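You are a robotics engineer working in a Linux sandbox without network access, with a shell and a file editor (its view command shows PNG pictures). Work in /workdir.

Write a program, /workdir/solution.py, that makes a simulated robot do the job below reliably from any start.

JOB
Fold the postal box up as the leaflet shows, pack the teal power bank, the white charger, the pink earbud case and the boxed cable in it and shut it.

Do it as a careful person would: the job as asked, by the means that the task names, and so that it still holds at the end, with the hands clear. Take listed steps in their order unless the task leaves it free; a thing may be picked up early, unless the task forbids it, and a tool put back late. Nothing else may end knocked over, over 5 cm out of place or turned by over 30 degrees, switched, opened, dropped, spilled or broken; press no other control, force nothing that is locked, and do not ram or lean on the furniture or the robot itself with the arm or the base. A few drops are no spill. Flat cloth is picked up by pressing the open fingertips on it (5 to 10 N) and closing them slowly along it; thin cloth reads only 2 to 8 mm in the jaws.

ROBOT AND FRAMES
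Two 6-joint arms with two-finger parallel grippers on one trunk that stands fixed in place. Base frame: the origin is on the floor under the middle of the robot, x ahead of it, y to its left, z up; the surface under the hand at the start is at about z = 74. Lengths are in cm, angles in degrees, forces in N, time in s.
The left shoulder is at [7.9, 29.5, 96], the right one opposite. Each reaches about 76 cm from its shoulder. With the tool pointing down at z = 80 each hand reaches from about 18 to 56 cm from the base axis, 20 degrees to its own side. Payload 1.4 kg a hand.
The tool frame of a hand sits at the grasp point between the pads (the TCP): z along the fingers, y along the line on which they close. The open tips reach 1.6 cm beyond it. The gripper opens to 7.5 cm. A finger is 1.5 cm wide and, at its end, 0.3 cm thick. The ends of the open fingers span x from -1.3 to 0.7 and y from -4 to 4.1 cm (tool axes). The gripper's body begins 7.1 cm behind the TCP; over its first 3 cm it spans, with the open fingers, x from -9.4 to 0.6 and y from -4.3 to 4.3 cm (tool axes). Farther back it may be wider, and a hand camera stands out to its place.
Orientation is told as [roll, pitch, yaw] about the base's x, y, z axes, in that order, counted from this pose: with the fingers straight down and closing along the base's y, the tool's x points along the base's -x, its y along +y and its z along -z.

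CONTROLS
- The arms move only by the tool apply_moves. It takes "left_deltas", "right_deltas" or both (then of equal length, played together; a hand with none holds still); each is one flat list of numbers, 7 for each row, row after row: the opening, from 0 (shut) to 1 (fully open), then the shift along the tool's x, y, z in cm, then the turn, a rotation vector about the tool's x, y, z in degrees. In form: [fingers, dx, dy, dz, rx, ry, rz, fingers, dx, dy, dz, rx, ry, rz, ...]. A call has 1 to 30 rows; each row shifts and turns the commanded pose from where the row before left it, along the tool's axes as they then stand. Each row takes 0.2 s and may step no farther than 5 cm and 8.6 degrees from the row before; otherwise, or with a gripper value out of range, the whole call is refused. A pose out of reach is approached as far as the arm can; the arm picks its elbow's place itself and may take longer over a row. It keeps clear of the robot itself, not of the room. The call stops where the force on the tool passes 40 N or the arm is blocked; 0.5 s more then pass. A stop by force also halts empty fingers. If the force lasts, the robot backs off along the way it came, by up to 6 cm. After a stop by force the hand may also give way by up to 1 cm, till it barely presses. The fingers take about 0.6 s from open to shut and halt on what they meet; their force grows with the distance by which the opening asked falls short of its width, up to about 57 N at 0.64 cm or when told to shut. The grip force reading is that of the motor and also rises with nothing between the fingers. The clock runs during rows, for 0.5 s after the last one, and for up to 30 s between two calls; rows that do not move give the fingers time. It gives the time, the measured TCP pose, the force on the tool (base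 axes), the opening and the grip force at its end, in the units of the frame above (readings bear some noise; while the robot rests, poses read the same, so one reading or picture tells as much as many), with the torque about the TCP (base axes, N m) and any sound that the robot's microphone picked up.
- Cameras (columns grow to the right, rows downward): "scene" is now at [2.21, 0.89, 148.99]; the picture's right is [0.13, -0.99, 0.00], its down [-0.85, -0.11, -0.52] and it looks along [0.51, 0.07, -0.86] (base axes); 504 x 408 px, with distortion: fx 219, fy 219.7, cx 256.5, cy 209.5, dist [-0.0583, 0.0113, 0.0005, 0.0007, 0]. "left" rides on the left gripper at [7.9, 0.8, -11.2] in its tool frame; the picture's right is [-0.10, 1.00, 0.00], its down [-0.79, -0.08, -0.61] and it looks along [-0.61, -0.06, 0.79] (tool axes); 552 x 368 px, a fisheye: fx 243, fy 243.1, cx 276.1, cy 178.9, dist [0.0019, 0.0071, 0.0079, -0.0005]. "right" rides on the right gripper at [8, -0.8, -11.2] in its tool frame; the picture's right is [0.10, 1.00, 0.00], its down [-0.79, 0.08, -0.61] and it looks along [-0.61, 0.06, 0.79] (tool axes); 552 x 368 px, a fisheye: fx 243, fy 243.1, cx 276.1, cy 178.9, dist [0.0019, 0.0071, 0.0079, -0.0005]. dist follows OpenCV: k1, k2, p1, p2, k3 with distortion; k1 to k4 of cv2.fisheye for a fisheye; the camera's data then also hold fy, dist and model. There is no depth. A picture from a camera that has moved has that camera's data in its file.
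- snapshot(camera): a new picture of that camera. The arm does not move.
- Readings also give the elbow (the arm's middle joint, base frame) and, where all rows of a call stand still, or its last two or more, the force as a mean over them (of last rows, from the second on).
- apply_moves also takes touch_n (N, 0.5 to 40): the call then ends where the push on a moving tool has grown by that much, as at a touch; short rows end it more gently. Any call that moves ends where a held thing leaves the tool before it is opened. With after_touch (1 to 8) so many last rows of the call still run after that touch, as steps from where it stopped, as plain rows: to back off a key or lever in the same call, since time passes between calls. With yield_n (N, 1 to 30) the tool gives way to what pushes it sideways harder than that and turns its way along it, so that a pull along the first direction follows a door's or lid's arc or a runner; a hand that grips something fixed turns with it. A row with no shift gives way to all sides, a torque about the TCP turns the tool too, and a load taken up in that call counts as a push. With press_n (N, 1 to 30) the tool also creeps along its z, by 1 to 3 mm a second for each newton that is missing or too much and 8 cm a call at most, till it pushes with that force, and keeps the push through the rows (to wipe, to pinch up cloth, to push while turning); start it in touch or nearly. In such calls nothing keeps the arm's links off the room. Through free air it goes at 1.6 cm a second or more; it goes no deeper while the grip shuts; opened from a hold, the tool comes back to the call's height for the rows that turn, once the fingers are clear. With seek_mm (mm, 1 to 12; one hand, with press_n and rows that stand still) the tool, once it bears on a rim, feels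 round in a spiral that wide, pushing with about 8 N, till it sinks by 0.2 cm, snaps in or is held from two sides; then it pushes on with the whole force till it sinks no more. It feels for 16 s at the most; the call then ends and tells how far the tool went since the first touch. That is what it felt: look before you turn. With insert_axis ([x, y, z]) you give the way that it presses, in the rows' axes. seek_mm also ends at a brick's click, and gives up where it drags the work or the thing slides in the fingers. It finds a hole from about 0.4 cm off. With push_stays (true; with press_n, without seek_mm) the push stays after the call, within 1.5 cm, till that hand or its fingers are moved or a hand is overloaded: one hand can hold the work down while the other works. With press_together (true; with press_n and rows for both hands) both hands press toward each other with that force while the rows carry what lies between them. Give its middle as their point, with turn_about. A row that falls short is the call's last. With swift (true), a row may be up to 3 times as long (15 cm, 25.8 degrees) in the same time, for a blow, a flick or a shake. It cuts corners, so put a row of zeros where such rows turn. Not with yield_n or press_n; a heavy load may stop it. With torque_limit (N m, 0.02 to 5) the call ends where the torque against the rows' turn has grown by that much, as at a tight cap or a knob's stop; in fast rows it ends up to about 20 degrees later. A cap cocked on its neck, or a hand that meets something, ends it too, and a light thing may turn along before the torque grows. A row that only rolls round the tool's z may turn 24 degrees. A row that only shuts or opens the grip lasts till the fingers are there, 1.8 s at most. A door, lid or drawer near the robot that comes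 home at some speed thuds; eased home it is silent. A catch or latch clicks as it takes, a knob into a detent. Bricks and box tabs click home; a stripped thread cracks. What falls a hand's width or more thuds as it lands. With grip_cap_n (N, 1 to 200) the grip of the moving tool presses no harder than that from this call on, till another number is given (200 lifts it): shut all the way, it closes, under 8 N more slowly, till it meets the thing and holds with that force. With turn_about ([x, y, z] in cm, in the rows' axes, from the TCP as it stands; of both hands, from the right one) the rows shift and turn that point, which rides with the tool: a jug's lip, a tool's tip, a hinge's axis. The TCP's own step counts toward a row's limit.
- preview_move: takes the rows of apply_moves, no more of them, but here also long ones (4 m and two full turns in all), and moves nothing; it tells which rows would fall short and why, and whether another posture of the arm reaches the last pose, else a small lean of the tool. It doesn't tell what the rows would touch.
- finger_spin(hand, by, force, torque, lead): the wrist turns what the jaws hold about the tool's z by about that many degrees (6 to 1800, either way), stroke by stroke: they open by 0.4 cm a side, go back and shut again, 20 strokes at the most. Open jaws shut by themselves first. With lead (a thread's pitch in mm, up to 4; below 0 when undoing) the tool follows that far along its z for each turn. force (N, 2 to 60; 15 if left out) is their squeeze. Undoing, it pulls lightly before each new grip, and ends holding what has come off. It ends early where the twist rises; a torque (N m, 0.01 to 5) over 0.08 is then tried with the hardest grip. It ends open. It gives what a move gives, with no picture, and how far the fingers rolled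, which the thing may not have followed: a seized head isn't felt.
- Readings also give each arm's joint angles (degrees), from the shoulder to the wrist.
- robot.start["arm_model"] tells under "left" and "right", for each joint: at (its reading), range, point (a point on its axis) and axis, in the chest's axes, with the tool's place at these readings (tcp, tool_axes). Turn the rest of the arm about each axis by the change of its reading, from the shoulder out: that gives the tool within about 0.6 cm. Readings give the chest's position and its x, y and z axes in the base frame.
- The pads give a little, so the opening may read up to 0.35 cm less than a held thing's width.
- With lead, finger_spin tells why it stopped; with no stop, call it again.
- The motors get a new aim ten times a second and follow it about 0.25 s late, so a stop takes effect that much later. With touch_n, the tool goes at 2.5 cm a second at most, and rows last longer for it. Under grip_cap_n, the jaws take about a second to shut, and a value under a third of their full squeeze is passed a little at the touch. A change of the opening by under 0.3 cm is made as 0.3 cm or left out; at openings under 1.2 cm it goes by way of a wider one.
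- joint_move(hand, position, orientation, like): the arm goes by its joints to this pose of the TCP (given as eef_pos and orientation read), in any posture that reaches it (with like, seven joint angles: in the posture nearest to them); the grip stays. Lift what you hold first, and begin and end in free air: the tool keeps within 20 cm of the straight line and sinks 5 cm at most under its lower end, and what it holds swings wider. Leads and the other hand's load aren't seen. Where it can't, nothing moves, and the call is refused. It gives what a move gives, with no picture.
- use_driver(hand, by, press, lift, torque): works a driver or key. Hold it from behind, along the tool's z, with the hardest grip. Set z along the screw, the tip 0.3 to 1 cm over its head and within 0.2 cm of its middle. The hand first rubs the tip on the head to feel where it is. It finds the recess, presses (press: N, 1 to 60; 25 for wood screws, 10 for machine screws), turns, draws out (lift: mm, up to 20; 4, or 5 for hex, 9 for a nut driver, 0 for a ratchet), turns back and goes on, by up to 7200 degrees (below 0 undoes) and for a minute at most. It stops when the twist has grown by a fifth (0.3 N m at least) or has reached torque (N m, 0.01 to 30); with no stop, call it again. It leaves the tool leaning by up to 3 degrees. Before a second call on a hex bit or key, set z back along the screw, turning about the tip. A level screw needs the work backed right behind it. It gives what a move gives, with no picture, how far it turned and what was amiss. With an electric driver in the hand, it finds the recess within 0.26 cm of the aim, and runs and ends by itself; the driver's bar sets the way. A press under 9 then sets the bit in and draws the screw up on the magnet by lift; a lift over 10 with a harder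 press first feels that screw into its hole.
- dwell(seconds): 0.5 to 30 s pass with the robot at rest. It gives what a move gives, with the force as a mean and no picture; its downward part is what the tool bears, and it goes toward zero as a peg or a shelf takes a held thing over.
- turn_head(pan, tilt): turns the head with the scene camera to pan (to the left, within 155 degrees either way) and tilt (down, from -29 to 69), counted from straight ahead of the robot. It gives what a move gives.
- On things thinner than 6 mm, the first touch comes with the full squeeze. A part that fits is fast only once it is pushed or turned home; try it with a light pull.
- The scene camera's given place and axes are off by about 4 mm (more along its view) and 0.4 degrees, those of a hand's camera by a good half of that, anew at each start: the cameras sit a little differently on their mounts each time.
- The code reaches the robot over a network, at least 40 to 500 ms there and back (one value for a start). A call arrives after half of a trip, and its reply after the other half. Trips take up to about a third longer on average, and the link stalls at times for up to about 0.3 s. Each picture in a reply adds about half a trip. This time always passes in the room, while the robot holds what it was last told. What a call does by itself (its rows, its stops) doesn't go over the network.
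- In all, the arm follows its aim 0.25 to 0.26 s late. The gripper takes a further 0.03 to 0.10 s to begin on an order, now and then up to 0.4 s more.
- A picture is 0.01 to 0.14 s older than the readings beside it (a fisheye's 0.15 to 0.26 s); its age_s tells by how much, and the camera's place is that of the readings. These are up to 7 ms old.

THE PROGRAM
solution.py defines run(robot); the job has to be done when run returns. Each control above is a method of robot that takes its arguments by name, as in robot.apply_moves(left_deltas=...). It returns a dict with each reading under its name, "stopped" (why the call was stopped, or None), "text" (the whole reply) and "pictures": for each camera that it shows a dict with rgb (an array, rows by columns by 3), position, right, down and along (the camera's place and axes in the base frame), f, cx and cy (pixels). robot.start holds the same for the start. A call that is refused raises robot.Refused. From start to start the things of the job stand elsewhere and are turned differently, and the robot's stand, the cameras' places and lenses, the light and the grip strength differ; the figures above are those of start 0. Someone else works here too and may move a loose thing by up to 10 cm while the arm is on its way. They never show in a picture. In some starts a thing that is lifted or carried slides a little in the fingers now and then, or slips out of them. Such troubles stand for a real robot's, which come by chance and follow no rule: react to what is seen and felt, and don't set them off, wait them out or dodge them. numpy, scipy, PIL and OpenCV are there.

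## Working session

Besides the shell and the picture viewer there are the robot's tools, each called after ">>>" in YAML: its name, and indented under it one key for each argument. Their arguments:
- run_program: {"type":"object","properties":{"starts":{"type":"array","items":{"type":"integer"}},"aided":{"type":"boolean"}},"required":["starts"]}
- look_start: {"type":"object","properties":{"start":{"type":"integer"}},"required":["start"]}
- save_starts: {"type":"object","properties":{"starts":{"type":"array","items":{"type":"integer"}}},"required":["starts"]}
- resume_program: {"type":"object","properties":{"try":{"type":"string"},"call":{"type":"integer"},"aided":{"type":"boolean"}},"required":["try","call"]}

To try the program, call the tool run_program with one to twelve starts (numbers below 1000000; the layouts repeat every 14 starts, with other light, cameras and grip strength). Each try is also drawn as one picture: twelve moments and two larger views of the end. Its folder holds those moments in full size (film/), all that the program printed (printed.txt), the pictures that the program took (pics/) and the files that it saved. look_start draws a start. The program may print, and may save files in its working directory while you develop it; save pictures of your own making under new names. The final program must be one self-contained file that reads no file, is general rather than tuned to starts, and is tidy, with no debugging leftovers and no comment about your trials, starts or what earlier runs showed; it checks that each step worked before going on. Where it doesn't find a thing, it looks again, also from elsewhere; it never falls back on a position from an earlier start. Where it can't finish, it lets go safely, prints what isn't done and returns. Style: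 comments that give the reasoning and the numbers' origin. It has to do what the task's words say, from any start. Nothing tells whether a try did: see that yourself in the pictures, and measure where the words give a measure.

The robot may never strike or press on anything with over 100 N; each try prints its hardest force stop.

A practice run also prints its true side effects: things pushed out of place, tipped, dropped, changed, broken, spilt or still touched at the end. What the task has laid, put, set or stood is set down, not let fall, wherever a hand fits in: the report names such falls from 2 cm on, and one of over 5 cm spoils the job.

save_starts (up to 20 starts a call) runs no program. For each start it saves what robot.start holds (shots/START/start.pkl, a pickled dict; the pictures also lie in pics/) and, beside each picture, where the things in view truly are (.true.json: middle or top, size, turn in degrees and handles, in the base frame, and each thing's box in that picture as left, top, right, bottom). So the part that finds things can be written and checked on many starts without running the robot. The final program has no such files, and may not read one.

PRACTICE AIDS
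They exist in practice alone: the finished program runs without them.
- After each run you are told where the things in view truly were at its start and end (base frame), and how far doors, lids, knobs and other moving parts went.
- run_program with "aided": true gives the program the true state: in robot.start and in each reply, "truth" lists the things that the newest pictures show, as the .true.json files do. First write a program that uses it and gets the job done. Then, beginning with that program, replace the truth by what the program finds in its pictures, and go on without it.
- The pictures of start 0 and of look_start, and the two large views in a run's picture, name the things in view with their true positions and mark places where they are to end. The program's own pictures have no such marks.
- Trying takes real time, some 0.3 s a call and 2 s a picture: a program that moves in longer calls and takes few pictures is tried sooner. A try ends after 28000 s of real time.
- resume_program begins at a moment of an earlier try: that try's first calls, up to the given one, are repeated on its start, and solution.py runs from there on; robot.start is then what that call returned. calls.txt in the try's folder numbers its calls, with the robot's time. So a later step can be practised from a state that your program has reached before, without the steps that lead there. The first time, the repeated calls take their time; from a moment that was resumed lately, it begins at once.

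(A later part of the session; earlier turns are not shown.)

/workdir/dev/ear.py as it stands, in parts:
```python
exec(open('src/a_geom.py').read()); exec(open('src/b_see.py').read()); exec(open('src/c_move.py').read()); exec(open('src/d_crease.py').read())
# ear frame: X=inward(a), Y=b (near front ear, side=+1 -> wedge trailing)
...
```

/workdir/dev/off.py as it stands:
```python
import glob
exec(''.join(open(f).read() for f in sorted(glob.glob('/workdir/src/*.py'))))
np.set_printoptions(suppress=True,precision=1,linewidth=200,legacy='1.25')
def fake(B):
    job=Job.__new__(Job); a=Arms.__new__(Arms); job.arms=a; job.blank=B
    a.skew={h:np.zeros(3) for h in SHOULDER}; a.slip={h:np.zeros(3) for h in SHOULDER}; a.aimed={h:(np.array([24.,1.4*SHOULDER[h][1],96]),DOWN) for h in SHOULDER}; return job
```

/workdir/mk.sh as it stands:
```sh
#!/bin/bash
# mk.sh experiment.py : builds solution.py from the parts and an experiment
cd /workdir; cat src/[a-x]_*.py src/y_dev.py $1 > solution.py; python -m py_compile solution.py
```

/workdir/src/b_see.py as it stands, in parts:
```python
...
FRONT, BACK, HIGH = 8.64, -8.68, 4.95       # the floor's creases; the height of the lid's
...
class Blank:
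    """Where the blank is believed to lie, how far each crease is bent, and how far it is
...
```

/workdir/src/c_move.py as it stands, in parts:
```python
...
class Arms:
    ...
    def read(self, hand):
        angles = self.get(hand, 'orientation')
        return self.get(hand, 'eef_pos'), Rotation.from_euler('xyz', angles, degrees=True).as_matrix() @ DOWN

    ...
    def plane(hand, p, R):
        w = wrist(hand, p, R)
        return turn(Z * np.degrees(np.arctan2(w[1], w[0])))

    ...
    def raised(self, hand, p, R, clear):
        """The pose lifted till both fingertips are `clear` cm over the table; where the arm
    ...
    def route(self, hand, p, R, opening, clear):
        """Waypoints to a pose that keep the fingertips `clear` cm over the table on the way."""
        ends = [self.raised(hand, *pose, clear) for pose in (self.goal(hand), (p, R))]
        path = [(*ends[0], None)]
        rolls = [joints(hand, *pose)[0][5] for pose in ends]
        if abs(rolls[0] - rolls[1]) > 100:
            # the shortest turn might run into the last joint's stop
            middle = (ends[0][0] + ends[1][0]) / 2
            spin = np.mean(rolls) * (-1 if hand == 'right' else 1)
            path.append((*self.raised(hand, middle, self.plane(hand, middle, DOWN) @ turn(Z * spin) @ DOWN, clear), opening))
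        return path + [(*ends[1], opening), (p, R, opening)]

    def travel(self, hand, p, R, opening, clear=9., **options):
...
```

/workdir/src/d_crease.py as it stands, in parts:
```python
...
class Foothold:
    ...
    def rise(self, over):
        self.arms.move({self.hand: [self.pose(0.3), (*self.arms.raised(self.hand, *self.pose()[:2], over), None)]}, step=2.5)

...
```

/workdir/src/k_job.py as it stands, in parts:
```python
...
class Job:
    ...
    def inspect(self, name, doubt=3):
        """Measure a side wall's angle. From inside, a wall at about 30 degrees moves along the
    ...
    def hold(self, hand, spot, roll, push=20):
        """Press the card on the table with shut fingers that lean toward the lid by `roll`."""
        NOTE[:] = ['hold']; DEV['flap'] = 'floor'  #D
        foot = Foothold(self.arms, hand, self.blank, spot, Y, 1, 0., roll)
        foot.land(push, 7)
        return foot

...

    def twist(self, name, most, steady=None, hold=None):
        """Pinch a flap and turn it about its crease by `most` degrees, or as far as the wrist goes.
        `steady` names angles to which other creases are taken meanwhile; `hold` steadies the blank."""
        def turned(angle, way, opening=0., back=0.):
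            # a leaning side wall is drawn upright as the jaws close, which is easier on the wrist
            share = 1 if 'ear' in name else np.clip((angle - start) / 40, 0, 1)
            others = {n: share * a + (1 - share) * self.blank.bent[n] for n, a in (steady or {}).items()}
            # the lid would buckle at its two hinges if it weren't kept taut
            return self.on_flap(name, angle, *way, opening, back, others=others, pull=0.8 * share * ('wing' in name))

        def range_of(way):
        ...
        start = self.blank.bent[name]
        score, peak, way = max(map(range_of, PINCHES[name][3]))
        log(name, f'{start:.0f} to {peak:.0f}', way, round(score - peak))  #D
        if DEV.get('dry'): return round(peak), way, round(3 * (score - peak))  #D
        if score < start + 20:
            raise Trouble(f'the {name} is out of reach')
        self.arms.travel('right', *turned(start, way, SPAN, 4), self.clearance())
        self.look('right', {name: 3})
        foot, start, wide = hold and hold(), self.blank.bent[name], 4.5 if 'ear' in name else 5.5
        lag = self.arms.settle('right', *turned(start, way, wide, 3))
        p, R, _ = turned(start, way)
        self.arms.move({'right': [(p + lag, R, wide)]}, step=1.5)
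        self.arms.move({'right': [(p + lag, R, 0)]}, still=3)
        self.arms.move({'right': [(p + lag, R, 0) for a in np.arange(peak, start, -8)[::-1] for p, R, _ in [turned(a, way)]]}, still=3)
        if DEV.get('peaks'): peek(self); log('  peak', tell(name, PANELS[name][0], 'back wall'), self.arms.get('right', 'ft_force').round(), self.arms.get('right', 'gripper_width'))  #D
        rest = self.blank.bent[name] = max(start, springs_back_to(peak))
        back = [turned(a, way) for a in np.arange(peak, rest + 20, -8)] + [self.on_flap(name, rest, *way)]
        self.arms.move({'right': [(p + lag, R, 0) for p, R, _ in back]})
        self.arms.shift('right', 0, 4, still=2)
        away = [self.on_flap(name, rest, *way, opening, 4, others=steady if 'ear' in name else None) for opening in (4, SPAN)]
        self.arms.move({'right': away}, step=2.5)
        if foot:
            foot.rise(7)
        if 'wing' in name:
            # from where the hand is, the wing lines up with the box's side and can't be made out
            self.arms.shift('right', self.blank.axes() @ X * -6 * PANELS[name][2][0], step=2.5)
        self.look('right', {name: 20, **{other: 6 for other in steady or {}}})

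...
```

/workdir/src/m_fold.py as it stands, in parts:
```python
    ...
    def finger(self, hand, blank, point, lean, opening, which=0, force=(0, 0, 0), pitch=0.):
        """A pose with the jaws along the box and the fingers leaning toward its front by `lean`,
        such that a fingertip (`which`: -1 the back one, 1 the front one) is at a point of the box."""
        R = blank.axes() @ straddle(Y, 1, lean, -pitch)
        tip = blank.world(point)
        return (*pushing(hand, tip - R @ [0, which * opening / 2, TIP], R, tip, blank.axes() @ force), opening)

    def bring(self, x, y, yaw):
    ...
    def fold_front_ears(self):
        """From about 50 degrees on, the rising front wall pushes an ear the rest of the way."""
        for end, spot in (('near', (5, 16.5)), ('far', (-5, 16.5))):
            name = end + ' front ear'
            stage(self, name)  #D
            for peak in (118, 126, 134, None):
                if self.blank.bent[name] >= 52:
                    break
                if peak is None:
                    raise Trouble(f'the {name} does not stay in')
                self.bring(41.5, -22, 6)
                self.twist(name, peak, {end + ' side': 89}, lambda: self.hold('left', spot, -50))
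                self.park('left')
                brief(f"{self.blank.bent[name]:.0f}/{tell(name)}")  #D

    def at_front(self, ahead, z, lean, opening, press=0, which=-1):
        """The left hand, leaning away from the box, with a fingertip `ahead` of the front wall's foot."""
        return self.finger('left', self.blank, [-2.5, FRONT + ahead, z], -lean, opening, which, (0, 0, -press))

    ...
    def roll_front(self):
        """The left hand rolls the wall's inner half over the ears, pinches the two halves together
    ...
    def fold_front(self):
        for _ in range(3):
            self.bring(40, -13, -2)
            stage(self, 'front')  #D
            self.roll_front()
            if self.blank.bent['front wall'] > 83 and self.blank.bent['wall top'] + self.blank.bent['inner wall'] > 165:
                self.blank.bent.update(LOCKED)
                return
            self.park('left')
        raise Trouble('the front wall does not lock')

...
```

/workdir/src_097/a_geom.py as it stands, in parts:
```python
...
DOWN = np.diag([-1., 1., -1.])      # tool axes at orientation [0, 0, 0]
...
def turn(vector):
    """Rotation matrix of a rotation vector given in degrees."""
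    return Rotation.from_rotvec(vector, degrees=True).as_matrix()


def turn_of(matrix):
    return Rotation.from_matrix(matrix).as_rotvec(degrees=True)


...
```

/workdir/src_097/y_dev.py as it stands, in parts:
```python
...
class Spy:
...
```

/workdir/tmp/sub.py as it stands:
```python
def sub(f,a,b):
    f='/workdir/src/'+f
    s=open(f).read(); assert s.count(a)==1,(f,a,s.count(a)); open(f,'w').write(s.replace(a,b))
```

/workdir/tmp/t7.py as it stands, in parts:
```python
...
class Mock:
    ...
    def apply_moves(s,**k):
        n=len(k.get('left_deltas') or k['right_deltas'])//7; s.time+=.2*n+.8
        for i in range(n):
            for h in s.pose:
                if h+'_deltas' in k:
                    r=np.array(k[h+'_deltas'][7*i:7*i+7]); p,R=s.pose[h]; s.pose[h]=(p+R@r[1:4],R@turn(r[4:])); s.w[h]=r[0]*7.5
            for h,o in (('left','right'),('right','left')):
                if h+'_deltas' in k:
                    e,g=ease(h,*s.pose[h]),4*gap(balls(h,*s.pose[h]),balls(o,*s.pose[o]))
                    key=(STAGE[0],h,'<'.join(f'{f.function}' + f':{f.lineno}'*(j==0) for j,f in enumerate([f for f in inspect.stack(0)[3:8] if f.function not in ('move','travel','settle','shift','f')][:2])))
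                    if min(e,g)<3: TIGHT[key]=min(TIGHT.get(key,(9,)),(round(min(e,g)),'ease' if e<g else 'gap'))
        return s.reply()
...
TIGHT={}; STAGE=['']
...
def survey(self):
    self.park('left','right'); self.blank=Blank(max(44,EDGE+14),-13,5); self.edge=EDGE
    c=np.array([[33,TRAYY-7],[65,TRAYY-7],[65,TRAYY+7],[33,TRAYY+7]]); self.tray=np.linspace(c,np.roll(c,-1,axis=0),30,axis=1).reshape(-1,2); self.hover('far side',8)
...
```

```bash
cd /workdir; cat > tmp/t7b.py <<'E'
DEV['loud']=True; log=lambda *a:None
def one(pl,pitch):
    Job.at_front=lambda self,ahead,z,lean,opening,press=0,which=-1:self.finger('left', self.blank, [-2.5, FRONT + ahead, z], -lean, opening, which, (0, 0, -press),pitch)
    job=Job(Spy(Mock())); job.survey(); job.blank=Blank(*pl); job.blank.bent.update({'near side':77,'far side':77,'near front ear':64,'far front ear':64}); job.inspect('near side'); TIGHT.clear(); job.roll_front()
    return ' '.join(f"{m[0]:3d}{m[1][0]}" for h in ('left','right') for m in [min([v for k,v in TIGHT.items() if k[1]==h]+[(8,' ')])])
for pitch in (0,7,14):
  for y,yaw in ((-14,0),(-14,6),(-18.5,0),(-19,6)):
        print(pitch,yaw,y,*[one((x,y,yaw),pitch) for x in (38,39,40,41)],sep=' | ')
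E
sed -n '1,/^OPTIONS/p' dev/mock.py | sed 's/min(e,g)<3/min(e,g)<8/' > tmp/t7.py; cat tmp/t7b.py >> tmp/t7.py; python tmp/t7.py 22
```

```text
0 | 0 | -14 |   8    1g |   8    5g |   8    8  |   8    8 
0 | 6 | -14 |   8    2g |   8    6g |   8    8  |   8    8 
0 | 0 | -18.5 |   4e   1g |  -2e   5g |  -6e   8  |  -9e   8 
0 | 6 | -19 |   8    2g |  -1e   6g |  -4e   8  |  -7e   8 
7 | 0 | -14 |   8    1g |   8    5g |   8    8  |   8    8 
7 | 6 | -14 |   8    2g |   8    6g |   8    8  |   8    8 
7 | 0 | -18.5 |   8    1g |   8    5g |   8    8  |   8    8 
7 | 6 | -19 |   8    2g |   8    6g |   8    8  |   8    8 
14 | 0 | -14 |   7g   1g |   7g   5g |   8    8  |   8    8 
14 | 6 | -14 |   4g   2g |   7g   6g |   8    8  |   8    8 
14 | 0 | -18.5 |   8    1g |   8    5g |   8    8  |   8    8 
14 | 6 | -19 |   4g   2g |   8    6g |   8    8  |   8    8 
```

```bash
cd /workdir; python - <<'E'
exec(open('tmp/sub.py').read())
sub('m_fold.py',"-lean, opening, which, (0, 0, -press))","-lean, opening, which, (0, 0, -press), 7)")
sub('m_fold.py',"self.bring(40, -13, -2)","self.bring(40, -14, 1)")
sub('m_fold.py',"""                self.twist(name, peak, {end + ' side': 89}, lambda: self.hold('left', spot, -50))
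""","""                foot = self.hold('left', spot, -50)
                self.twist(name, peak, {end + ' side': 89})
                foot.rise(7)
""")
sub('k_job.py',"def twist(self, name, most, steady=None, hold=None):","def twist(self, name, most, steady=None):")
sub('k_job.py',"are taken meanwhile; `hold` steadies the blank.","are taken meanwhile.")
sub('k_job.py',"foot, start, wide = hold and hold(), self.blank.bent[name], 4.5","start, wide = self.blank.bent[name], 4.5")
sub('k_job.py',"""        if foot:
            foot.rise(7)
""","")
sub('c_move.py',"""        path = [(*ends[0], None)]
        rolls""","""        rolls""")
sub('c_move.py',"""            path.append((*self.raised(hand, middle, self.plane(hand, middle, DOWN) @ turn(Z * spin) @ DOWN, clear), opening))
        return path + [(*ends[1], opening), (p, R, opening)]
""","""            ends.insert(1, self.raised(hand, middle, self.plane(hand, middle, DOWN) @ turn(Z * spin) @ DOWN, clear))
        path = [(*ends[0], None)]
        for (p0, R0), (p1, R1) in zip(ends, ends[1:]):
            path += [(*self.raised(hand, (p0 + p1) / 2, R0 @ turn(turn_of(R0.T @ R1) / 2), clear), opening), (p1, R1, opening)]
        return path + [(p, R, opening)]
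""")
E
python dev/mock.py 32 10 2>&1 | tail; python dev/mock.py 21 20 2>&1 | tail;  python dev/mock.py 27 14 2>&1 | tail
```

```text
79/? 79/? p 65/? 65/? p clicks 8 90/?,?,? 53/? 88/? 53/? 88/? 35,7/?,? 103/? 103/? 53/? boxe in pink in whit in teal hook teal in ajar 0,88/?,?,? calls 282 time 573
The box is folded, packed and shut.
79/? 79/? p 65/? 65/? p clicks 8 90/?,?,? 53/? 88/? 53/? 88/? 35,7/?,? 103/? 103/? 53/? boxe in pink in whit in teal hook teal in ajar 0,88/?,?,? calls 267 time 553
The box is folded, packed and shut.
79/? 79/? p 65/? 65/? p clicks 8 90/?,?,? 53/? 88/? 53/? 88/? 35,7/?,? 103/? 103/? 53/? boxe in pink in whit in teal hook teal in ajar 0,88/?,?,? calls 267 time 555
The box is folded, packed and shut.
```

```bash
cd /workdir; echo "OPTIONS = dict(loud=False, steps=False, maxstops=10, maxcalls=1500, lids=True, maxsetbacks=2)" > tmp/e.py; ./mk.sh tmp/e.py
```

```text
(no output)
```

>>> run_program:
  starts: [1,7,9,13,6,10,8,11,4,3]
  aided: true

```text
start 1: the program ran to its end; ended at 808 s after 637 calls; force stops 0; side effects: return box right side is still touched; picture: runs/102_start1/film.png
truly, at the start (base frame, cm): postal box middle [35.1, -6.6, 74.1], turned -164.0 degrees; teal power bank middle [55.1, 28.7, 75.7], turned -170.0 degrees; postal box inside top [35.2, -6.7, 74.3], turned -164.0 degrees; white charger middle [47.3, 27.3, 75.7], turned -170.0 degrees; pink earbud case middle [40.0, 26.1, 75.7], turned -170.0 degrees; boxed cable middle [32.1, 24.8, 75.6], turned -170.0 degrees; postal box right front ear middle [20.9, 1.1, 74.1], turned to -0.0 degrees (shut 90.0, open 0.0); postal box front wall middle [32.1, 4.1, 74.1], turned to -0.0 degrees (shut 90.0, open 0.0); postal box wall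 top middle [31.4, 6.7, 74.1], turned to -0.0 degrees (shut 90.0, open 0.0); postal box right side middle [24.0, -9.7, 74.1], turned to 0.0 degrees (shut 90.0, open 0.0); postal box inner wall middle [30.6, 9.3, 74.1], turned to 0.0 degrees (shut 90.0, open 0.0); postal box left front ear middle [43.2, 7.4, 74.1], turned to -0.0 degrees (shut 90.0, open 0.0); postal box left side middle [46.3, -3.4, 74.1], turned to 0.0 degrees (shut 90.0, open 0.0); postal box right back ear middle [27.0, -20.3, 74.1], turned to 0.0 degrees (shut 90.0, open 0.0); postal box back wall middle [38.1, -17.2, 74.1], turned to -0.0 degrees (shut 90.0, open 0.0); postal box left back ear middle [49.2, -14.0, 74.1], turned to 0.0 degrees (shut 90.0, open 0.0)
truly, at the end (base frame, cm): postal box middle [40.5, -14.6, 74.1], turned 178.0 degrees; teal power bank middle [55.1, 28.7, 75.7], turned -170.0 degrees; postal box inside top [40.5, -14.8, 74.3], turned 178.0 degrees; white charger middle [47.3, 27.3, 75.7], turned -170.0 degrees; pink earbud case middle [40.0, 26.1, 75.7], turned -170.0 degrees; boxed cable middle [32.1, 24.8, 75.6], turned -170.0 degrees; postal box right side middle [31.3, -14.2, 76.6], turned to 89.7 degrees (shut 90.0, open 0.0); postal box right back ear middle [30.9, -25.2, 76.5], turned to -0.7 degrees (shut 90.0, open 0.0); postal box wall top middle [41.0, -1.2, 75.4], turned to 75.3 degrees (shut 90.0, open 0.0); postal box right front ear middle [34.5, -6.0, 76.6], turned to 89.2 degrees (shut 90.0, open 0.0); postal box inner wall middle [40.9, -3.5, 76.0], turned to 88.0 degrees (shut 90.0, open 0.0); postal box back wall middle [40.0, -25.7, 74.2], turned to 0.1 degrees (shut 90.0, open 0.0); postal box front wall middle [40.9, -3.6, 74.6], turned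 to 10.4 degrees (shut 90.0, open 0.0); postal box left front ear middle [49.0, -6.3, 77.8], turned to 84.0 degrees (shut 90.0, open 0.0); postal box right lid wing middle [29.1, -36.1, 74.2], turned to 0.4 degrees (shut 90.0, open 0.0); postal box left side middle [51.0, -15.0, 76.1], turned to 53.8 degrees (shut 90.0, open 0.0)
truly, parts that move: postal box right front ear turns from 90 (shut) to 0 (open) degrees: -0 at the start, -4 to 117.9 on the way, 89.2 at the end; postal box front wall turns from 90 (shut) to 0 (open) degrees: -0 at the start, -0.4 to 90.6 on the way, 10.4 at the end; postal box wall top turns from 90 (shut) to 0 (open) degrees: -0 at the start, -0.4 to 98.6 on the way, 75.3 at the end; postal box right side turns from 90 (shut) to 0 (open) degrees: 0 at the start, 0 to 136.4 on the way, 89.7 at the end; postal box inner wall turns from 90 (shut) to 0 (open) degrees: 0 at the start, -0.1 to 110 on the way, 88 at the end; postal box left front ear turns from 90 (shut) to 0 (open) degrees: -0 at the start, -1.3 to 117 on the way, 84 at the end; postal box left side turns from 90 (shut) to 0 (open) degrees: 0 at the start, 0 to 134.6 on the way, 53.8 at the end; postal box right back ear turns from 90 (shut) to 0 (open) degrees: 0 at the start, -3.9 to 0.3 on the way, -0.7 at the end

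[ns@7] 6/9 7/9 11/14 32/30 37/38 67/68 73/74 78/79 
[fs@223] 4/5 8/10 19/19 34/34 75/72 77/75 
[nfe@408] 
[bring@408] p 63/61 
[ffe@439] 
[bring@439] STOP twist right hand OOR: row 9  62/60 
[bring@461] p 
[front@475] clicks 0 6/10,78,91 
[bring@535] 
[front@538] Setback: the front wall has stayed down

[bring@569] 
[front@572] Setback: the front wall has stayed down

[bring@604] p 
[front@616] Setback: the front wall has stayed down
END 637 10,0,-0?,0?,0,0?

start 7: the program ran to its end; ended at 1467 s after 1053 calls; force stops 1, the hardest at 40 N; side effects: return box lid is still touched; picture: runs/102_start7/film.png
truly, at the start (base frame, cm): postal box middle [44.7, -15.3, 74.1], turned 162.0 degrees; teal power bank middle [32.6, 18.9, 75.7], turned 9.0 degrees; postal box inside top [44.6, -15.4, 74.3], turned 162.0 degrees; white charger middle [40.5, 20.3, 75.7], turned 9.0 degrees; pink earbud case middle [47.8, 21.4, 75.7], turned 9.0 degrees; boxed cable middle [55.7, 22.7, 75.6], turned 9.0 degrees; postal box right side middle [33.7, -11.6, 74.1], turned to 0.0 degrees (shut 90.0, open 0.0); postal box right front ear middle [37.2, -1.0, 74.1], turned to -0.0 degrees (shut 90.0, open 0.0); postal box right back ear middle [30.3, -22.1, 74.1], turned to 0.0 degrees (shut 90.0, open 0.0); postal box front wall middle [48.2, -4.8, 74.1], turned to -0.0 degrees (shut 90.0, open 0.0); postal box back wall middle [41.2, -25.8, 74.1], turned to -0.0 degrees (shut 90.0, open 0.0); postal box wall top middle [49.0, -2.2, 74.1], turned to -0.0 degrees (shut 90.0, open 0.0); postal box right lid wing middle [27.8, -32.8, 74.1], turned to 0.0 degrees (shut 90.0, open 0.0); postal box inner wall middle [49.9, 0.4, 74.1], turned to 0.0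 degrees (shut 90.0, open 0.0); postal box lid middle [37.9, -35.8, 74.1], turned to 0.0 degrees (shut 90.0, open 0.0); postal box left side middle [55.7, -18.9, 74.1], turned to 0.0 degrees (shut 90.0, open 0.0)
truly, at the end (base frame, cm): postal box middle [38.5, -1.4, 74.1], turned 179.0 degrees; teal power bank middle [41.0, -4.6, 75.3], turned 89.0 degrees; postal box inside top [38.5, -1.6, 74.3], turned 179.0 degrees; white charger middle [33.4, -3.1, 75.3], turned -3.0 degrees; pink earbud case middle [34.9, 3.2, 75.3], turned 88.0 degrees; boxed cable middle [42.5, 1.6, 75.2], turned 89.0 degrees; postal box back wall middle [38.3, -11.0, 76.4], turned to 67.1 degrees (shut 90.0, open 0.0); postal box lid middle [38.4, -7.1, 85.1], turned to 59.8 degrees (shut 90.0, open 0.0); postal box wall top middle [38.7, 6.9, 79.0], turned to 79.3 degrees (shut 90.0, open 0.0); postal box right back ear middle [31.8, -9.7, 76.6], turned to 88.9 degrees (shut 90.0, open 0.0); postal box left back ear middle [45.1, -8.8, 76.6], turned to 114.8 degrees (shut 90.0, open 0.0); postal box front wall middle [38.7, 7.2, 76.6], turned to 89.5 degrees (shut 90.0, open 0.0); postal box inner wall middle [38.7, 6.5, 76.7], turned to 99.7 degrees (shut 90.0, open 0.0); postal box lid flap middle [38.5, -0.3, 92.1], turned to 38.8 degrees (shut 90.0, open 0.0); postal box left lid wing middle [47.3, -5.6, 84.2], turned to 85.0 degrees (shut 90.0, open 0.0); postal box right lid wing middle [27.8, -6.7, 85.4], turned to -1.3 degrees (shut 90.0, open 0.0)
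truly, parts that move: postal box right side turns from 90 (shut) to 0 (open) degrees: 0 at the start, 0 to 136.5 on the way, 89 at the end; postal box right front ear turns from 90 (shut) to 0 (open) degrees: -0 at the start, -4 to 117.9 on the way, 89.6 at the end; postal box right back ear turns from 90 (shut) to 0 (open) degrees: 0 at the start, -4 to 169.7 on the way, 88.9 at the end; postal box front wall turns from 90 (shut) to 0 (open) degrees: -0 at the start, -4.5 to 90.6 on the way, 89.5 at the end; postal box back wall turns from 90 (shut) to 0 (open) degrees: -0 at the start, -1.5 to 90.6 on the way, 67.1 at the end; postal box wall top turns from 90 (shut) to 0 (open) degrees: -0 at the start, -0.3 to 98.4 on the way, 79.3 at the end; postal box right lid wing turns from 90 (shut) to 0 (open) degrees: 0 at the start, -4.9 to 0.4 on the way, -1.3 at the end; postal box inner wall turns from 90 (shut) to 0 (open) degrees: 0 at the start, -0.1 to 109 on the way, 99.7 at the end

[ns@7] 3/4 8/9 10/11 -4/25 -5/26 -5/26 -5/26 -7/26 -8/25 44/45 75/75 79/78 
[fs@317] 6/7 9/9 19/22 40/42 72/74 76/77 
[nfe@485] 
[bring@485] p 63/62 
[ffe@517] 
[bring@517] STOP twist right hand OOR: row 9  62/61 
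[bring@539] p 
[front@553] STOP seat_tabs w 2 (left hand): force 40 N  clicks 2 90/90,80,99 
[fbe@598] 50/52 89/90 
[nbe@635] 51/51 89/89 
[back@671] STOP travel right hand OOR: row 11 37,7/37,6 
[fw@691] 90/88 
[nw@707] 120/0 
[tuck@721] 55/52 
[stock@740] teal in 
[stock@763] whit in 
[stock@785] pink in 
[stock@807] boxe in 
[stock@830] 
[shut@835] Setback: the lid does not come down

[shut@870] STOP travel right hand OOR: row 14 Setback: the tuck flap does not go in
<v105 0.57 0.4> 
[shut@1028] <v108 0.67 3.7> Setback: the lid does not come down
END 1053 90,67,60,39,-1,85

start 9: the program ran to its end; ended at 1587 s after 1121 calls; force stops 0; side effects: none; picture: runs/102_start9/film.png
truly, at the start (base frame, cm): postal box middle [44.7, -12.9, 74.1], turned 174.0 degrees; teal power bank middle [60.9, 16.0, 75.7], turned 163.0 degrees; postal box inside top [44.7, -13.1, 74.3], turned 174.0 degrees; white charger middle [53.3, 18.3, 75.7], turned 163.0 degrees; pink earbud case middle [46.2, 20.6, 75.7], turned 163.0 degrees; boxed cable middle [38.6, 23.0, 75.6], turned 163.0 degrees; postal box right side middle [33.2, -11.7, 74.1], turned to 0.0 degrees (shut 90.0, open 0.0); postal box right front ear middle [34.4, -0.5, 74.1], turned to -0.0 degrees (shut 90.0, open 0.0); work tray middle [49.8, 19.9, 74.3], turned 163.0 degrees; postal box right back ear middle [32.1, -22.7, 74.1], turned to 0.0 degrees (shut 90.0, open 0.0); postal box front wall middle [45.9, -1.9, 74.1], turned to -0.0 degrees (shut 90.0, open 0.0); postal box wall top middle [46.2, 0.8, 74.1], turned to -0.0 degrees (shut 90.0, open 0.0); postal box inner wall middle [46.5, 3.5, 74.1], turned to 0.0 degrees (shut 90.0, open 0.0); postal box back wall middle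 [43.6, -23.9, 74.1], turned to -0.0 degrees (shut 90.0, open 0.0); postal box right lid wing middle [31.9, -33.6, 74.1], turned to 0.0 degrees (shut 90.0, open 0.0); postal box left side middle [56.2, -14.1, 74.1], turned to 0.0 degrees (shut 90.0, open 0.0)
truly, at the end (base frame, cm): postal box middle [41.4, -13.0, 74.1], turned -178.0 degrees; teal power bank middle [60.9, 16.0, 75.7], turned 163.0 degrees; postal box inside top [41.4, -13.1, 74.3], turned -178.0 degrees; white charger middle [53.3, 18.3, 75.7], turned 163.0 degrees; pink earbud case middle [46.2, 20.6, 75.7], turned 163.0 degrees; boxed cable middle [38.6, 23.0, 75.6], turned 163.0 degrees; postal box right side middle [32.3, -13.3, 76.6], turned to 90.5 degrees (shut 90.0, open 0.0); postal box right back ear middle [32.7, -24.3, 76.5], turned to -0.5 degrees (shut 90.0, open 0.0); postal box right front ear middle [34.9, -4.9, 76.5], turned to 89.6 degrees (shut 90.0, open 0.0); postal box back wall middle [41.8, -24.0, 74.2], turned to 0.1 degrees (shut 90.0, open 0.0); postal box wall top middle [41.1, -4.6, 79.0], turned to 80.6 degrees (shut 90.0, open 0.0); postal box inner wall middle [41.1, -5.0, 76.7], turned to 98.4 degrees (shut 90.0, open 0.0); postal box front wall middle [41.0, -4.3, 76.6], turned to 89.5 degrees (shut 90.0, open 0.0); postal box left side middle [50.6, -12.6, 76.6], turned to 88.7 degrees (shut 90.0, open 0.0); postal box right lid wing middle [31.7, -35.3, 74.2], turned to 1.0 degrees (shut 90.0, open 0.0); postal box left back ear middle [51.0, -23.6, 76.5], turned to -0.5 degrees (shut 90.0, open 0.0)
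truly, parts that move: postal box right side turns from 90 (shut) to 0 (open) degrees: 0 at the start, 0 to 136.2 on the way, 90.5 at the end; postal box right front ear turns from 90 (shut) to 0 (open) degrees: -0 at the start, -3.5 to 116.5 on the way, 89.6 at the end; postal box right back ear turns from 90 (shut) to 0 (open) degrees: 0 at the start, -3.5 to 0.2 on the way, -0.5 at the end; postal box front wall turns from 90 (shut) to 0 (open) degrees: -0 at the start, -1.3 to 90.5 on the way, 89.5 at the end; postal box wall top turns from 90 (shut) to 0 (open) degrees: -0 at the start, -0.3 to 97.9 on the way, 80.6 at the end; postal box inner wall turns from 90 (shut) to 0 (open) degrees: 0 at the start, -0.1 to 109 on the way, 98.4 at the end; postal box back wall turns from 90 (shut) to 0 (open) degrees: -0 at the start, -1.5 to 1.7 on the way, 0.1 at the end; postal box right lid wing turns from 90 (shut) to 0 (open) degrees: 0 at the start, 0 to 1.2 on the way, 1 at the end

[ns@7] -0/6 6/12 8/13 6/12 6/12 8/13 7/14 8/14 9/14 -6/27 -7/28 35/40 73/74 79/79 
[fs@377] 8/8 11/10 19/21 35/36 75/76 77/79 
[nfe@551] 
[bring@551] p 61/60 
[ffe@582] 
[bring@582] 63/61 
[bring@603] p 
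[front@615] clicks 0 78/46,50,59 
[bring@662] 
[front@665] clicks 0 77/90,80,99 
[bring@715] 
[front@718] clicks 0 89/90,81,98 Setback: the front wall does not lock

[bring@776] 
[front@779] clicks 0 89/90,80,99 
[bring@827] p 
[front@839] clicks 0 89/90,81,98 
[bring@887] 
[front@890] clicks 0 89/90,81,98 Setback: the front wall does not lock

[bring@949] p 
[front@961] clicks 0 89/90,81,98 
[bring@1009] p 
[front@1021] clicks 0 91/90,80,99 
[bring@1069] 
[front@1072] clicks 0 89/90,81,98 Setback: the front wall does not lock
END 1121 90,0,-0,0?,1,0?

start 13: the program ran to its end; ended at 1082 s after 881 calls; force stops 1, the hardest at 44 N; side effects: return box right side is still touched; picture: runs/102_start13/film.png
truly, at the start (base frame, cm): postal box middle [36.2, -5.5, 74.1], turned -178.0 degrees; teal power bank middle [59.1, 18.7, 75.7], turned 155.0 degrees; postal box inside top [36.2, -5.7, 74.3], turned -178.0 degrees; white charger middle [51.8, 22.0, 75.7], turned 155.0 degrees; pink earbud case middle [45.1, 25.3, 75.7], turned 155.0 degrees; boxed cable middle [37.9, 28.7, 75.6], turned 155.0 degrees; postal box right side middle [24.6, -5.9, 74.1], turned to 0.0 degrees (shut 90.0, open 0.0); postal box right front ear middle [24.2, 5.3, 74.1], turned to -0.0 degrees (shut 90.0, open 0.0); postal box front wall middle [35.7, 5.6, 74.1], turned to -0.0 degrees (shut 90.0, open 0.0); postal box wall top middle [35.6, 8.3, 74.1], turned to -0.0 degrees (shut 90.0, open 0.0); postal box right back ear middle [25.0, -16.9, 74.1], turned to 0.0 degrees (shut 90.0, open 0.0); postal box inner wall middle [35.6, 11.0, 74.1], turned to 0.0 degrees (shut 90.0, open 0.0); postal box back wall middle [36.6, -16.6, 74.1], turned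 to -0.0 degrees (shut 90.0, open 0.0); postal box left side middle [47.7, -5.1, 74.1], turned to 0.0 degrees (shut 90.0, open 0.0); postal box left front ear middle [47.3, 6.2, 74.1], turned to -0.0 degrees (shut 90.0, open 0.0); work tray middle [48.6, 24.1, 74.3], turned 155.0 degrees
truly, at the end (base frame, cm): postal box middle [38.5, -12.8, 74.1], turned -176.0 degrees; teal power bank middle [59.1, 18.7, 75.7], turned 155.0 degrees; postal box inside top [38.5, -13.0, 74.3], turned -176.0 degrees; white charger middle [51.8, 22.0, 75.7], turned 155.0 degrees; pink earbud case middle [45.1, 25.3, 75.7], turned 155.0 degrees; boxed cable middle [37.9, 28.7, 75.6], turned 155.0 degrees; postal box right side middle [29.4, -13.4, 76.6], turned to 92.0 degrees (shut 90.0, open 0.0); postal box right back ear middle [30.1, -24.4, 76.5], turned to -0.1 degrees (shut 90.0, open 0.0); postal box wall top middle [37.6, 0.7, 75.3], turned to 59.5 degrees (shut 90.0, open 0.0); postal box right front ear middle [31.8, -4.8, 76.4], turned to 87.5 degrees (shut 90.0, open 0.0); postal box inner wall middle [37.7, -1.6, 75.9], turned to 104.1 degrees (shut 90.0, open 0.0); postal box back wall middle [39.2, -23.9, 74.2], turned to 0.1 degrees (shut 90.0, open 0.0); postal box front wall middle [37.8, -1.8, 74.6], turned to 9.7 degrees (shut 90.0, open 0.0); postal box left front ear middle [46.1, -3.4, 77.8], turned to 79.1 degrees (shut 90.0, open 0.0); postal box right lid wing middle [29.3, -35.4, 74.2], turned to 0.4 degrees (shut 90.0, open 0.0); postal box left side middle [49.0, -12.1, 76.1], turned to 54.6 degrees (shut 90.0, open 0.0)
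truly, parts that move: postal box right side turns from 90 (shut) to 0 (open) degrees: 0 at the start, 0 to 134.2 on the way, 92 at the end; postal box right front ear turns from 90 (shut) to 0 (open) degrees: -0 at the start, -0.2 to 116.8 on the way, 87.5 at the end; postal box front wall turns from 90 (shut) to 0 (open) degrees: -0 at the start, -2.7 to 90.6 on the way, 9.7 at the end; postal box wall top turns from 90 (shut) to 0 (open) degrees: -0 at the start, -0.3 to 75.7 on the way, 59.5 at the end; postal box right back ear turns from 90 (shut) to 0 (open) degrees: 0 at the start, -0.2 to 0.2 on the way, -0.1 at the end; postal box inner wall turns from 90 (shut) to 0 (open) degrees: 0 at the start, -0.1 to 117.4 on the way, 104.1 at the end; postal box back wall turns from 90 (shut) to 0 (open) degrees: -0 at the start, -1.5 to 1.3 on the way, 0.1 at the end; postal box left side turns from 90 (shut) to 0 (open) degrees: 0 at the start, -0.2 to 136.7 on the way, 54.6 at the end

[ns@7] 5/6 8/9 8/10 10/12 -2/28 -4/29 -1/29 -4/29 -3/29 -7/29 -7/29 -2/29 -8/29 22/29 Setback: the near side does not stay bent

[ns@348] 39/43 73/74 73/74 
[fs@438] 4/5 11/10 10/10 11/11 20/23 38/38 77/77 80/80 
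[nfe@689] 
[bring@689] p 63/60 
[ffe@720] 
[bring@720] p 63/61 
[bring@753] p 
[front@765] clicks 0 7/9,60,108 
[bring@821] 
[front@824] Setback: the front wall has stayed down

[bring@856] 
[front@859] STOP raise_front  4 (right hand): force 44 N  Setback: the front wall has stayed down
END 881 10,0,0?,0?,0,0?

start 6: the program ran to its end; ended at 413 s after 311 calls; force stops 4, the hardest at 48 N; side effects: none; picture: runs/102_start6/film.png
truly, at the start (base frame, cm): postal box middle [45.8, -15.0, 74.1], turned -178.0 degrees; teal power bank middle [52.9, 14.8, 75.7], turned 5.0 degrees; postal box inside top [45.8, -15.2, 74.3], turned -178.0 degrees; white charger middle [60.8, 15.6, 75.7], turned 5.0 degrees; pink earbud case middle [68.2, 16.1, 75.7], turned 5.0 degrees; boxed cable middle [76.2, 16.8, 75.6], turned 5.0 degrees; postal box right side middle [34.2, -15.5, 74.1], turned to 0.0 degrees (shut 90.0, open 0.0); postal box right front ear middle [33.8, -4.3, 74.1], turned to -0.0 degrees (shut 90.0, open 0.0); postal box right back ear middle [34.7, -26.5, 74.1], turned to 0.0 degrees (shut 90.0, open 0.0); postal box front wall middle [45.4, -4.0, 74.1], turned to -0.0 degrees (shut 90.0, open 0.0); postal box wall top middle [45.2, -1.2, 74.1], turned to -0.0 degrees (shut 90.0, open 0.0); postal box inner wall middle [45.1, 1.5, 74.1], turned to 0.0 degrees (shut 90.0, open 0.0); postal box back wall middle [46.2, -26.1, 74.1], turned to -0.0 degrees (shut 90.0, open 0.0); postal box right lid wing middle [36.1, -37.4, 74.1], turned to 0.0 degrees (shut 90.0, open 0.0); postal box left side middle [57.3, -14.6, 74.1], turned to 0.0 degrees (shut 90.0, open 0.0); postal box left front ear middle [56.9, -3.4, 74.1],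 turned to -0.0 degrees (shut 90.0, open 0.0)
truly, at the end (base frame, cm): postal box middle [65.0, -14.7, 74.1], turned 168.0 degrees; teal power bank middle [52.9, 14.8, 75.7], turned 5.0 degrees; postal box inside top [64.9, -14.9, 74.3], turned 168.0 degrees; white charger middle [60.8, 15.6, 75.7], turned 5.0 degrees; pink earbud case middle [68.2, 16.1, 75.7], turned 5.0 degrees; boxed cable middle [76.2, 16.8, 75.6], turned 5.0 degrees; postal box back wall middle [62.7, -25.5, 74.2], turned to 0.2 degrees (shut 90.0, open 0.0); postal box right back ear middle [52.1, -23.3, 75.9], turned to 0.2 degrees (shut 90.0, open 0.0); postal box right side middle [54.4, -12.5, 75.9], turned to 46.2 degrees (shut 90.0, open 0.0); postal box left back ear middle [74.0, -27.8, 74.2], turned to 0.1 degrees (shut 90.0, open 0.0); postal box left side middle [76.3, -17.1, 74.2], turned to 0.5 degrees (shut 90.0, open 0.0); postal box lid middle [60.5, -35.9, 74.2], turned to -0.2 degrees (shut 90.0, open 0.0); postal box front wall middle [67.3, -3.8, 74.2], turned to 0.1 degrees (shut 90.0, open 0.0); postal box right lid wing middle [50.1, -34.0, 74.2], turned to 0.4 degrees (shut 90.0, open 0.0); postal box right front ear middle [56.7, -1.5, 75.9], turned to 0.0 degrees (shut 90.0, open 0.0); postal box wall top middle [67.8, -1.2, 74.2], turned to -0.0 degrees (shut 90.0, open 0.0)
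truly, parts that move: postal box right side turns from 90 (shut) to 0 (open) degrees: 0 at the start, 0 to 98.4 on the way, 46.2 at the end; postal box right front ear turns from 90 (shut) to 0 (open) degrees: -0 at the start, -0 to 0.4 on the way, 0 at the end; postal box right back ear turns from 90 (shut) to 0 (open) degrees: 0 at the start, 0 to 0.8 on the way, 0.2 at the end; postal box front wall turns from 90 (shut) to 0 (open) degrees: -0 at the start, -0 to 1.4 on the way, 0.1 at the end; postal box wall top turns from 90 (shut) to 0 (open) degrees: -0 at the start, -0.1 to 0.1 on the way, -0 at the end; postal box inner wall turns from 90 (shut) to 0 (open) degrees: 0 at the start, -0.1 to 0 on the way, -0.1 at the end; postal box back wall turns from 90 (shut) to 0 (open) degrees: -0 at the start, -0 to 0.6 on the way, 0.2 at the end; postal box right lid wing turns from 90 (shut) to 0 (open) degrees: 0 at the start, 0 to 0.4 on the way, 0.4 at the end

[ns@7] -4/0 -3/0 -3/0 -3/0 5/8 8/10 14/15 STOP bear  1 (right hand): force 48 N  16/20 STOP bear  1 (right hand): force 41 N  28/31 STOP bear  1 (right hand): force 45 N  STOP leave  3 (right hand): force 40 N  STOP travel pose is now the measured one STOP travel pose is now the measured one <v24 0.81 3.9> 97/53 
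[fs@301] STOP travel right hand OOR: row 1  STOP land can't take that pose f STOP land can't take that pose f STOP bear can't take that pose f Setback: the hand was stopped
STOP shift can't take that pose f

start 10: the program ran to its end; ended at 1534 s after 1162 calls; force stops 5, the hardest at 58 N; side effects: none; picture: runs/102_start10/film.png
truly, at the start (base frame, cm): postal box middle [50.4, -7.2, 74.1], turned -177.0 degrees; teal power bank middle [38.3, 33.2, 75.7], turned -29.0 degrees; postal box inside top [50.4, -7.4, 74.3], turned -177.0 degrees; white charger middle [45.3, 29.4, 75.7], turned -29.0 degrees; pink earbud case middle [51.8, 25.8, 75.7], turned -29.0 degrees; boxed cable middle [58.8, 22.0, 75.6], turned -29.0 degrees; postal box right side middle [38.9, -7.9, 74.1], turned to 0.0 degrees (shut 90.0, open 0.0); work tray middle [48.4, 27.2, 74.3], turned -29.0 degrees; postal box right front ear middle [38.3, 3.4, 74.1], turned to -0.0 degrees (shut 90.0, open 0.0); postal box right back ear middle [39.5, -18.9, 74.1], turned to 0.0 degrees (shut 90.0, open 0.0); postal box inner wall middle [49.5, 9.3, 74.1], turned to 0.0 degrees (shut 90.0, open 0.0); postal box wall top middle [49.7, 6.6, 74.1], turned to -0.0 degrees (shut 90.0, open 0.0); postal box front wall middle [49.8, 3.8, 74.1], turned to -0.0 degrees (shut 90.0, open 0.0); postal box back wall middle [51.0, -18.3, 74.1], turned to -0.0 degrees (shut 90.0, open 0.0); postal box right lid wing middle [41.1, -29.7, 74.1], turned to 0.0 degrees (shut 90.0, open 0.0); postal box lid middle [51.6, -28.8, 74.1], turned to 0.0 degrees (shut 90.0, open 0.0)
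truly, at the end (base frame, cm): postal box middle [40.3, -13.9, 74.1], turned -179.0 degrees; teal power bank middle [38.3, 33.2, 75.7], turned -29.0 degrees; postal box inside top [40.3, -14.1, 74.3], turned -179.0 degrees; white charger middle [45.3, 29.4, 75.7], turned -29.0 degrees; pink earbud case middle [51.8, 25.8, 75.7], turned -29.0 degrees; boxed cable middle [58.8, 22.0, 75.6], turned -29.0 degrees; postal box right side middle [30.7, -14.1, 76.5], turned to 78.9 degrees (shut 90.0, open 0.0); postal box right back ear middle [30.9, -25.2, 76.5], turned to -0.5 degrees (shut 90.0, open 0.0); postal box right front ear middle [33.3, -5.4, 77.1], turned to 83.9 degrees (shut 90.0, open 0.0); postal box back wall middle [40.6, -25.0, 74.2], turned to 0.0 degrees (shut 90.0, open 0.0); postal box front wall middle [40.1, -3.4, 75.7], turned to 40.4 degrees (shut 90.0, open 0.0); postal box inner wall middle [40.0, -1.8, 80.0], turned to 66.1 degrees (shut 90.0, open 0.0); postal box wall top middle [40.0, -1.3, 77.5], turned to 1.2 degrees (shut 90.0, open 0.0); postal box left side middle [49.9, -13.7, 76.5], turned to 78.6 degrees (shut 90.0, open 0.0); postal box left front ear middle [46.9, -4.7, 77.1], turned to 74.8 degrees (shut 90.0, open 0.0); postal box right lid wing middle [30.3, -36.1, 74.2], turned to 1.4 degrees (shut 90.0, open 0.0)
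truly, parts that move: postal box right side turns from 90 (shut) to 0 (open) degrees: 0 at the start, 0 to 136.3 on the way, 78.9 at the end; postal box right front ear turns from 90 (shut) to 0 (open) degrees: -0 at the start, -3.5 to 143 on the way, 83.9 at the end; postal box right back ear turns from 90 (shut) to 0 (open) degrees: 0 at the start, -3.5 to 0.2 on the way, -0.5 at the end; postal box inner wall turns from 90 (shut) to 0 (open) degrees: 0 at the start, -1.4 to 137.4 on the way, 66.1 at the end; postal box wall top turns from 90 (shut) to 0 (open) degrees: -0 at the start, -20.2 to 98.7 on the way, 1.2 at the end; postal box front wall turns from 90 (shut) to 0 (open) degrees: -0 at the start, -0.9 to 91.6 on the way, 40.4 at the end; postal box back wall turns from 90 (shut) to 0 (open) degrees: -0 at the start, -1.4 to 2.5 on the way, 0 at the end; postal box right lid wing turns from 90 (shut) to 0 (open) degrees: 0 at the start, 0 to 2.8 on the way, 1.4 at the end

[ns@7] 5/8 7/9 7/10 9/12 5/26 4/26 1/26 1/26 2/26 5/26 33/37 62/63 74/75 78/79 
[fs@371] 7/8 8/9 8/9 9/10 22/22 36/37 76/74 80/78 
[nfe@599] 
[bring@599] p 62/60 
[ffe@630] 
[bring@630] p 62/61 
[bring@661] p 
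[front@673] STOP roll_front w 1 (left hand): force 43 N  STOP seat_tabs w 5 (left hand): force 45 N  STOP seat_tabs w 6 (left hand): force 48 N  STOP seat_tabs  14 (left hand): force 43 N  STOP seat_tabs w 3 (left hand): force 58 N  clicks 0 51/50,58,2 
[bring@718] 
[front@721] clicks 0 48/38,26,50 
[bring@756] 
[front@759] clicks 0 50/39,12,59 Setback: the front wall does not lock

[bring@805] p 
[front@817] clicks 0 44/38,5,67 
[bring@859] p p p 
[front@889] clicks 0 43/41,8,72 
[bring@924] p p p 
[front@954] clicks 0 41/41,6,71 Setback: the front wall does not lock

[bring@1012] STOP travel robot's body; short by p STOP travel robot's body; short by STOP take_side robot's body; short by STOP take_side robot's body; short by STOP place robot's body; short by p p 
[front@1046] clicks 0 54/49,18,83 
[bring@1085] 
[front@1088] clicks 0 45/41,5,66 
[bring@1123] 
[front@1126] clicks 0 48/40,1,66 Setback: the front wall does not lock
END 1162 40,0,0?,0?,1,0?

start 8: the program ran to its end; ended at 1153 s after 836 calls; force stops 9, the hardest at 47 N; side effects: none; picture: runs/102_start8/film.png
truly, at the start (base frame, cm): postal box middle [37.4, -21.5, 74.1], turned 167.0 degrees; teal power bank middle [68.8, 14.3, 75.7], turned -170.0 degrees; postal box inside top [37.3, -21.7, 74.3], turned 167.0 degrees; white charger middle [60.9, 12.8, 75.7], turned -170.0 degrees; pink earbud case middle [53.6, 11.7, 75.7], turned -170.0 degrees; boxed cable middle [45.7, 10.3, 75.6], turned -170.0 degrees; postal box right side middle [26.1, -19.0, 74.1], turned to 0.0 degrees (shut 90.0, open 0.0); postal box front wall middle [39.8, -10.7, 74.1], turned to -0.0 degrees (shut 90.0, open 0.0); postal box wall top middle [40.4, -8.1, 74.1], turned to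 -0.0 degrees (shut 90.0, open 0.0); postal box right front ear middle [28.6, -8.0, 74.1], turned to -0.0 degrees (shut 90.0, open 0.0); postal box back wall middle [35.0, -32.4, 74.1], turned to -0.0 degrees (shut 90.0, open 0.0); postal box left side middle [48.7, -24.1, 74.1], turned to 0.0 degrees (shut 90.0, open 0.0); postal box right back ear middle [23.7, -29.8, 74.1], turned to 0.0 degrees (shut 90.0, open 0.0); postal box inner wall middle [41.0, -5.4, 74.1], turned to -0.0 degrees (shut 90.0, open 0.0); postal box left front ear middle [51.1, -13.1, 74.1], turned to -0.0 degrees (shut 90.0, open 0.0); postal box left back ear middle [46.2, -34.8, 74.1], turned to 0.0 degrees (shut 90.0, open 0.0)
truly, at the end (base frame, cm): postal box middle [42.7, -15.9, 74.1], turned 176.0 degrees; teal power bank middle [68.8, 14.3, 75.7], turned -170.0 degrees; postal box inside top [42.7, -16.1, 74.3], turned 176.0 degrees; white charger middle [60.9, 12.8, 75.7], turned -170.0 degrees; pink earbud case middle [53.6, 11.7, 75.7], turned -170.0 degrees; boxed cable middle [45.7, 10.3, 75.6], turned -170.0 degrees; postal box right side middle [32.9, -15.3, 76.5], turned to 74.7 degrees (shut 90.0, open 0.0); postal box right back ear middle [32.2, -26.3, 76.5], turned to -0.2 degrees (shut 90.0, open 0.0); postal box back wall middle [42.0, -27.0, 74.1], turned to -0.0 degrees (shut 90.0, open 0.0); postal box right front ear middle [36.2, -6.4, 77.2], turned to 74.1 degrees (shut 90.0, open 0.0); postal box inner wall middle [43.4, -5.5, 79.9], turned to 75.8 degrees (shut 90.0, open 0.0); postal box front wall middle [43.4, -5.7, 76.0], turned to 48.3 degrees (shut 90.0, open 0.0); postal box right lid wing middle [30.7, -37.1, 74.2], turned to 1.4 degrees (shut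 90.0, open 0.0); postal box wall top middle [43.5, -3.9, 78.0], turned to 12.9 degrees (shut 90.0, open 0.0); postal box left side middle [52.4, -16.6, 76.5], turned to 75.9 degrees (shut 90.0, open 0.0); postal box lid middle [41.3, -37.5, 74.1], turned to -0.0 degrees (shut 90.0, open 0.0)
truly, parts that move: postal box right side turns from 90 (shut) to 0 (open) degrees: 0 at the start, 0 to 134.3 on the way, 74.7 at the end; postal box front wall turns from 90 (shut) to 0 (open) degrees: -0 at the start, -0.3 to 91.7 on the way, 48.3 at the end; postal box wall top turns from 90 (shut) to 0 (open) degrees: -0 at the start, -17.2 to 91.1 on the way, 12.9 at the end; postal box right front ear turns from 90 (shut) to 0 (open) degrees: -0 at the start, -0.3 to 118.4 on the way, 74.1 at the end; postal box back wall turns from 90 (shut) to 0 (open) degrees: -0 at the start, -1.4 to 2.3 on the way, -0 at the end; postal box left side turns from 90 (shut) to 0 (open) degrees: 0 at the start, 0 to 134.4 on the way, 75.9 at the end; postal box right back ear turns from 90 (shut) to 0 (open) degrees: 0 at the start, -0.3 to 0.2 on the way, -0.2 at the end; postal box inner wall turns from 90 (shut) to 0 (open) degrees: -0 at the start, -7.3 to 127.1 on the way, 75.8 at the end

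[ns@7] 6/8 8/10 13/16 -5/29 -3/30 -3/30 -1/30 -5/30 46/48 75/75 75/75 
[fs@302] 11/10 24/26 40/42 78/75 78/77 
[nfe@453] 
[bring@453] p 63/62 
[ffe@490] 
[bring@490] 62/61 
[bring@517] p 
[front@529] Setback: the front wall has stayed down

[bring@560] p 
[front@572] STOP roll_front w 2 (left hand): force 41 N  STOP roll_front w 5 (left hand): force 46 N  STOP roll_front w 5 (left hand): force 46 N  STOP seat_tabs w 5 (left hand): force 47 N  STOP seat_tabs w 6 (left hand): force 41 N  STOP move  13 (left hand): force 42 N  STOP seat_tabs w 3 (left hand): force 41 N  clicks 0 47/42,11,1 
[bring@610] p 
[front@622] STOP move  12 (left hand): force 43 N  clicks 0 51/47,17,1 
[bring@659] 
[front@662] clicks 0 50/50,45,62 Setback: the front wall does not lock

[bring@710] 
[front@713] clicks 0 51/49,44,64 
[bring@749] 
[front@752] clicks 0 27/28,38,55 
[bring@787] p 
[front@799] STOP seat_tabs w 3 (left hand): force 41 N  STOP roll_front pose is now the measured one clicks 0 45/48,13,76 Setback: the front wall does not lock
END 836 48,-0,-0,0?,1,0?

start 11: the program ran to its end; ended at 1753 s after 1380 calls; force stops 0; side effects: none; picture: runs/102_start11/film.png
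truly, at the start (base frame, cm): postal box middle [52.5, -20.7, 74.1], turned 173.0 degrees; teal power bank middle [68.8, 9.2, 75.7], turned 178.0 degrees; postal box inside top [52.4, -20.8, 74.3], turned 173.0 degrees; white charger middle [60.8, 9.4, 75.7], turned 178.0 degrees; pink earbud case middle [53.5, 9.8, 75.7], turned 178.0 degrees; boxed cable middle [45.5, 10.1, 75.6], turned 178.0 degrees; postal box right side middle [41.0, -19.2, 74.1], turned to 0.0 degrees (shut 90.0, open 0.0); postal box right front ear middle [42.5, -8.0, 74.1], turned to -0.0 degrees (shut 90.0, open 0.0); postal box right back ear middle [39.6, -30.1, 74.1], turned to 0.0 degrees (shut 90.0, open 0.0); postal box front wall middle [53.9, -9.7, 74.1], turned to -0.0 degrees (shut 90.0, open 0.0); postal box wall top middle [54.3, -7.0, 74.1], turned to -0.0 degrees (shut 90.0, open 0.0); postal box back wall middle [51.0, -31.6, 74.1], turned to -0.0 degrees (shut 90.0, open 0.0); postal box inner wall middle [54.6, -4.3, 74.1], turned to 0.0 degrees (shut 90.0, open 0.0); postal box right lid wing middle [39.1, -41.0, 74.1], turned to 0.0 degrees (shut 90.0, open 0.0); postal box left side middle [63.9, -22.2, 74.1], turned to 0.0 degrees (shut 90.0, open 0.0); postal box lid middle [49.6, -42.1, 74.1], turned to 0.0 degrees (shut 90.0, open 0.0)
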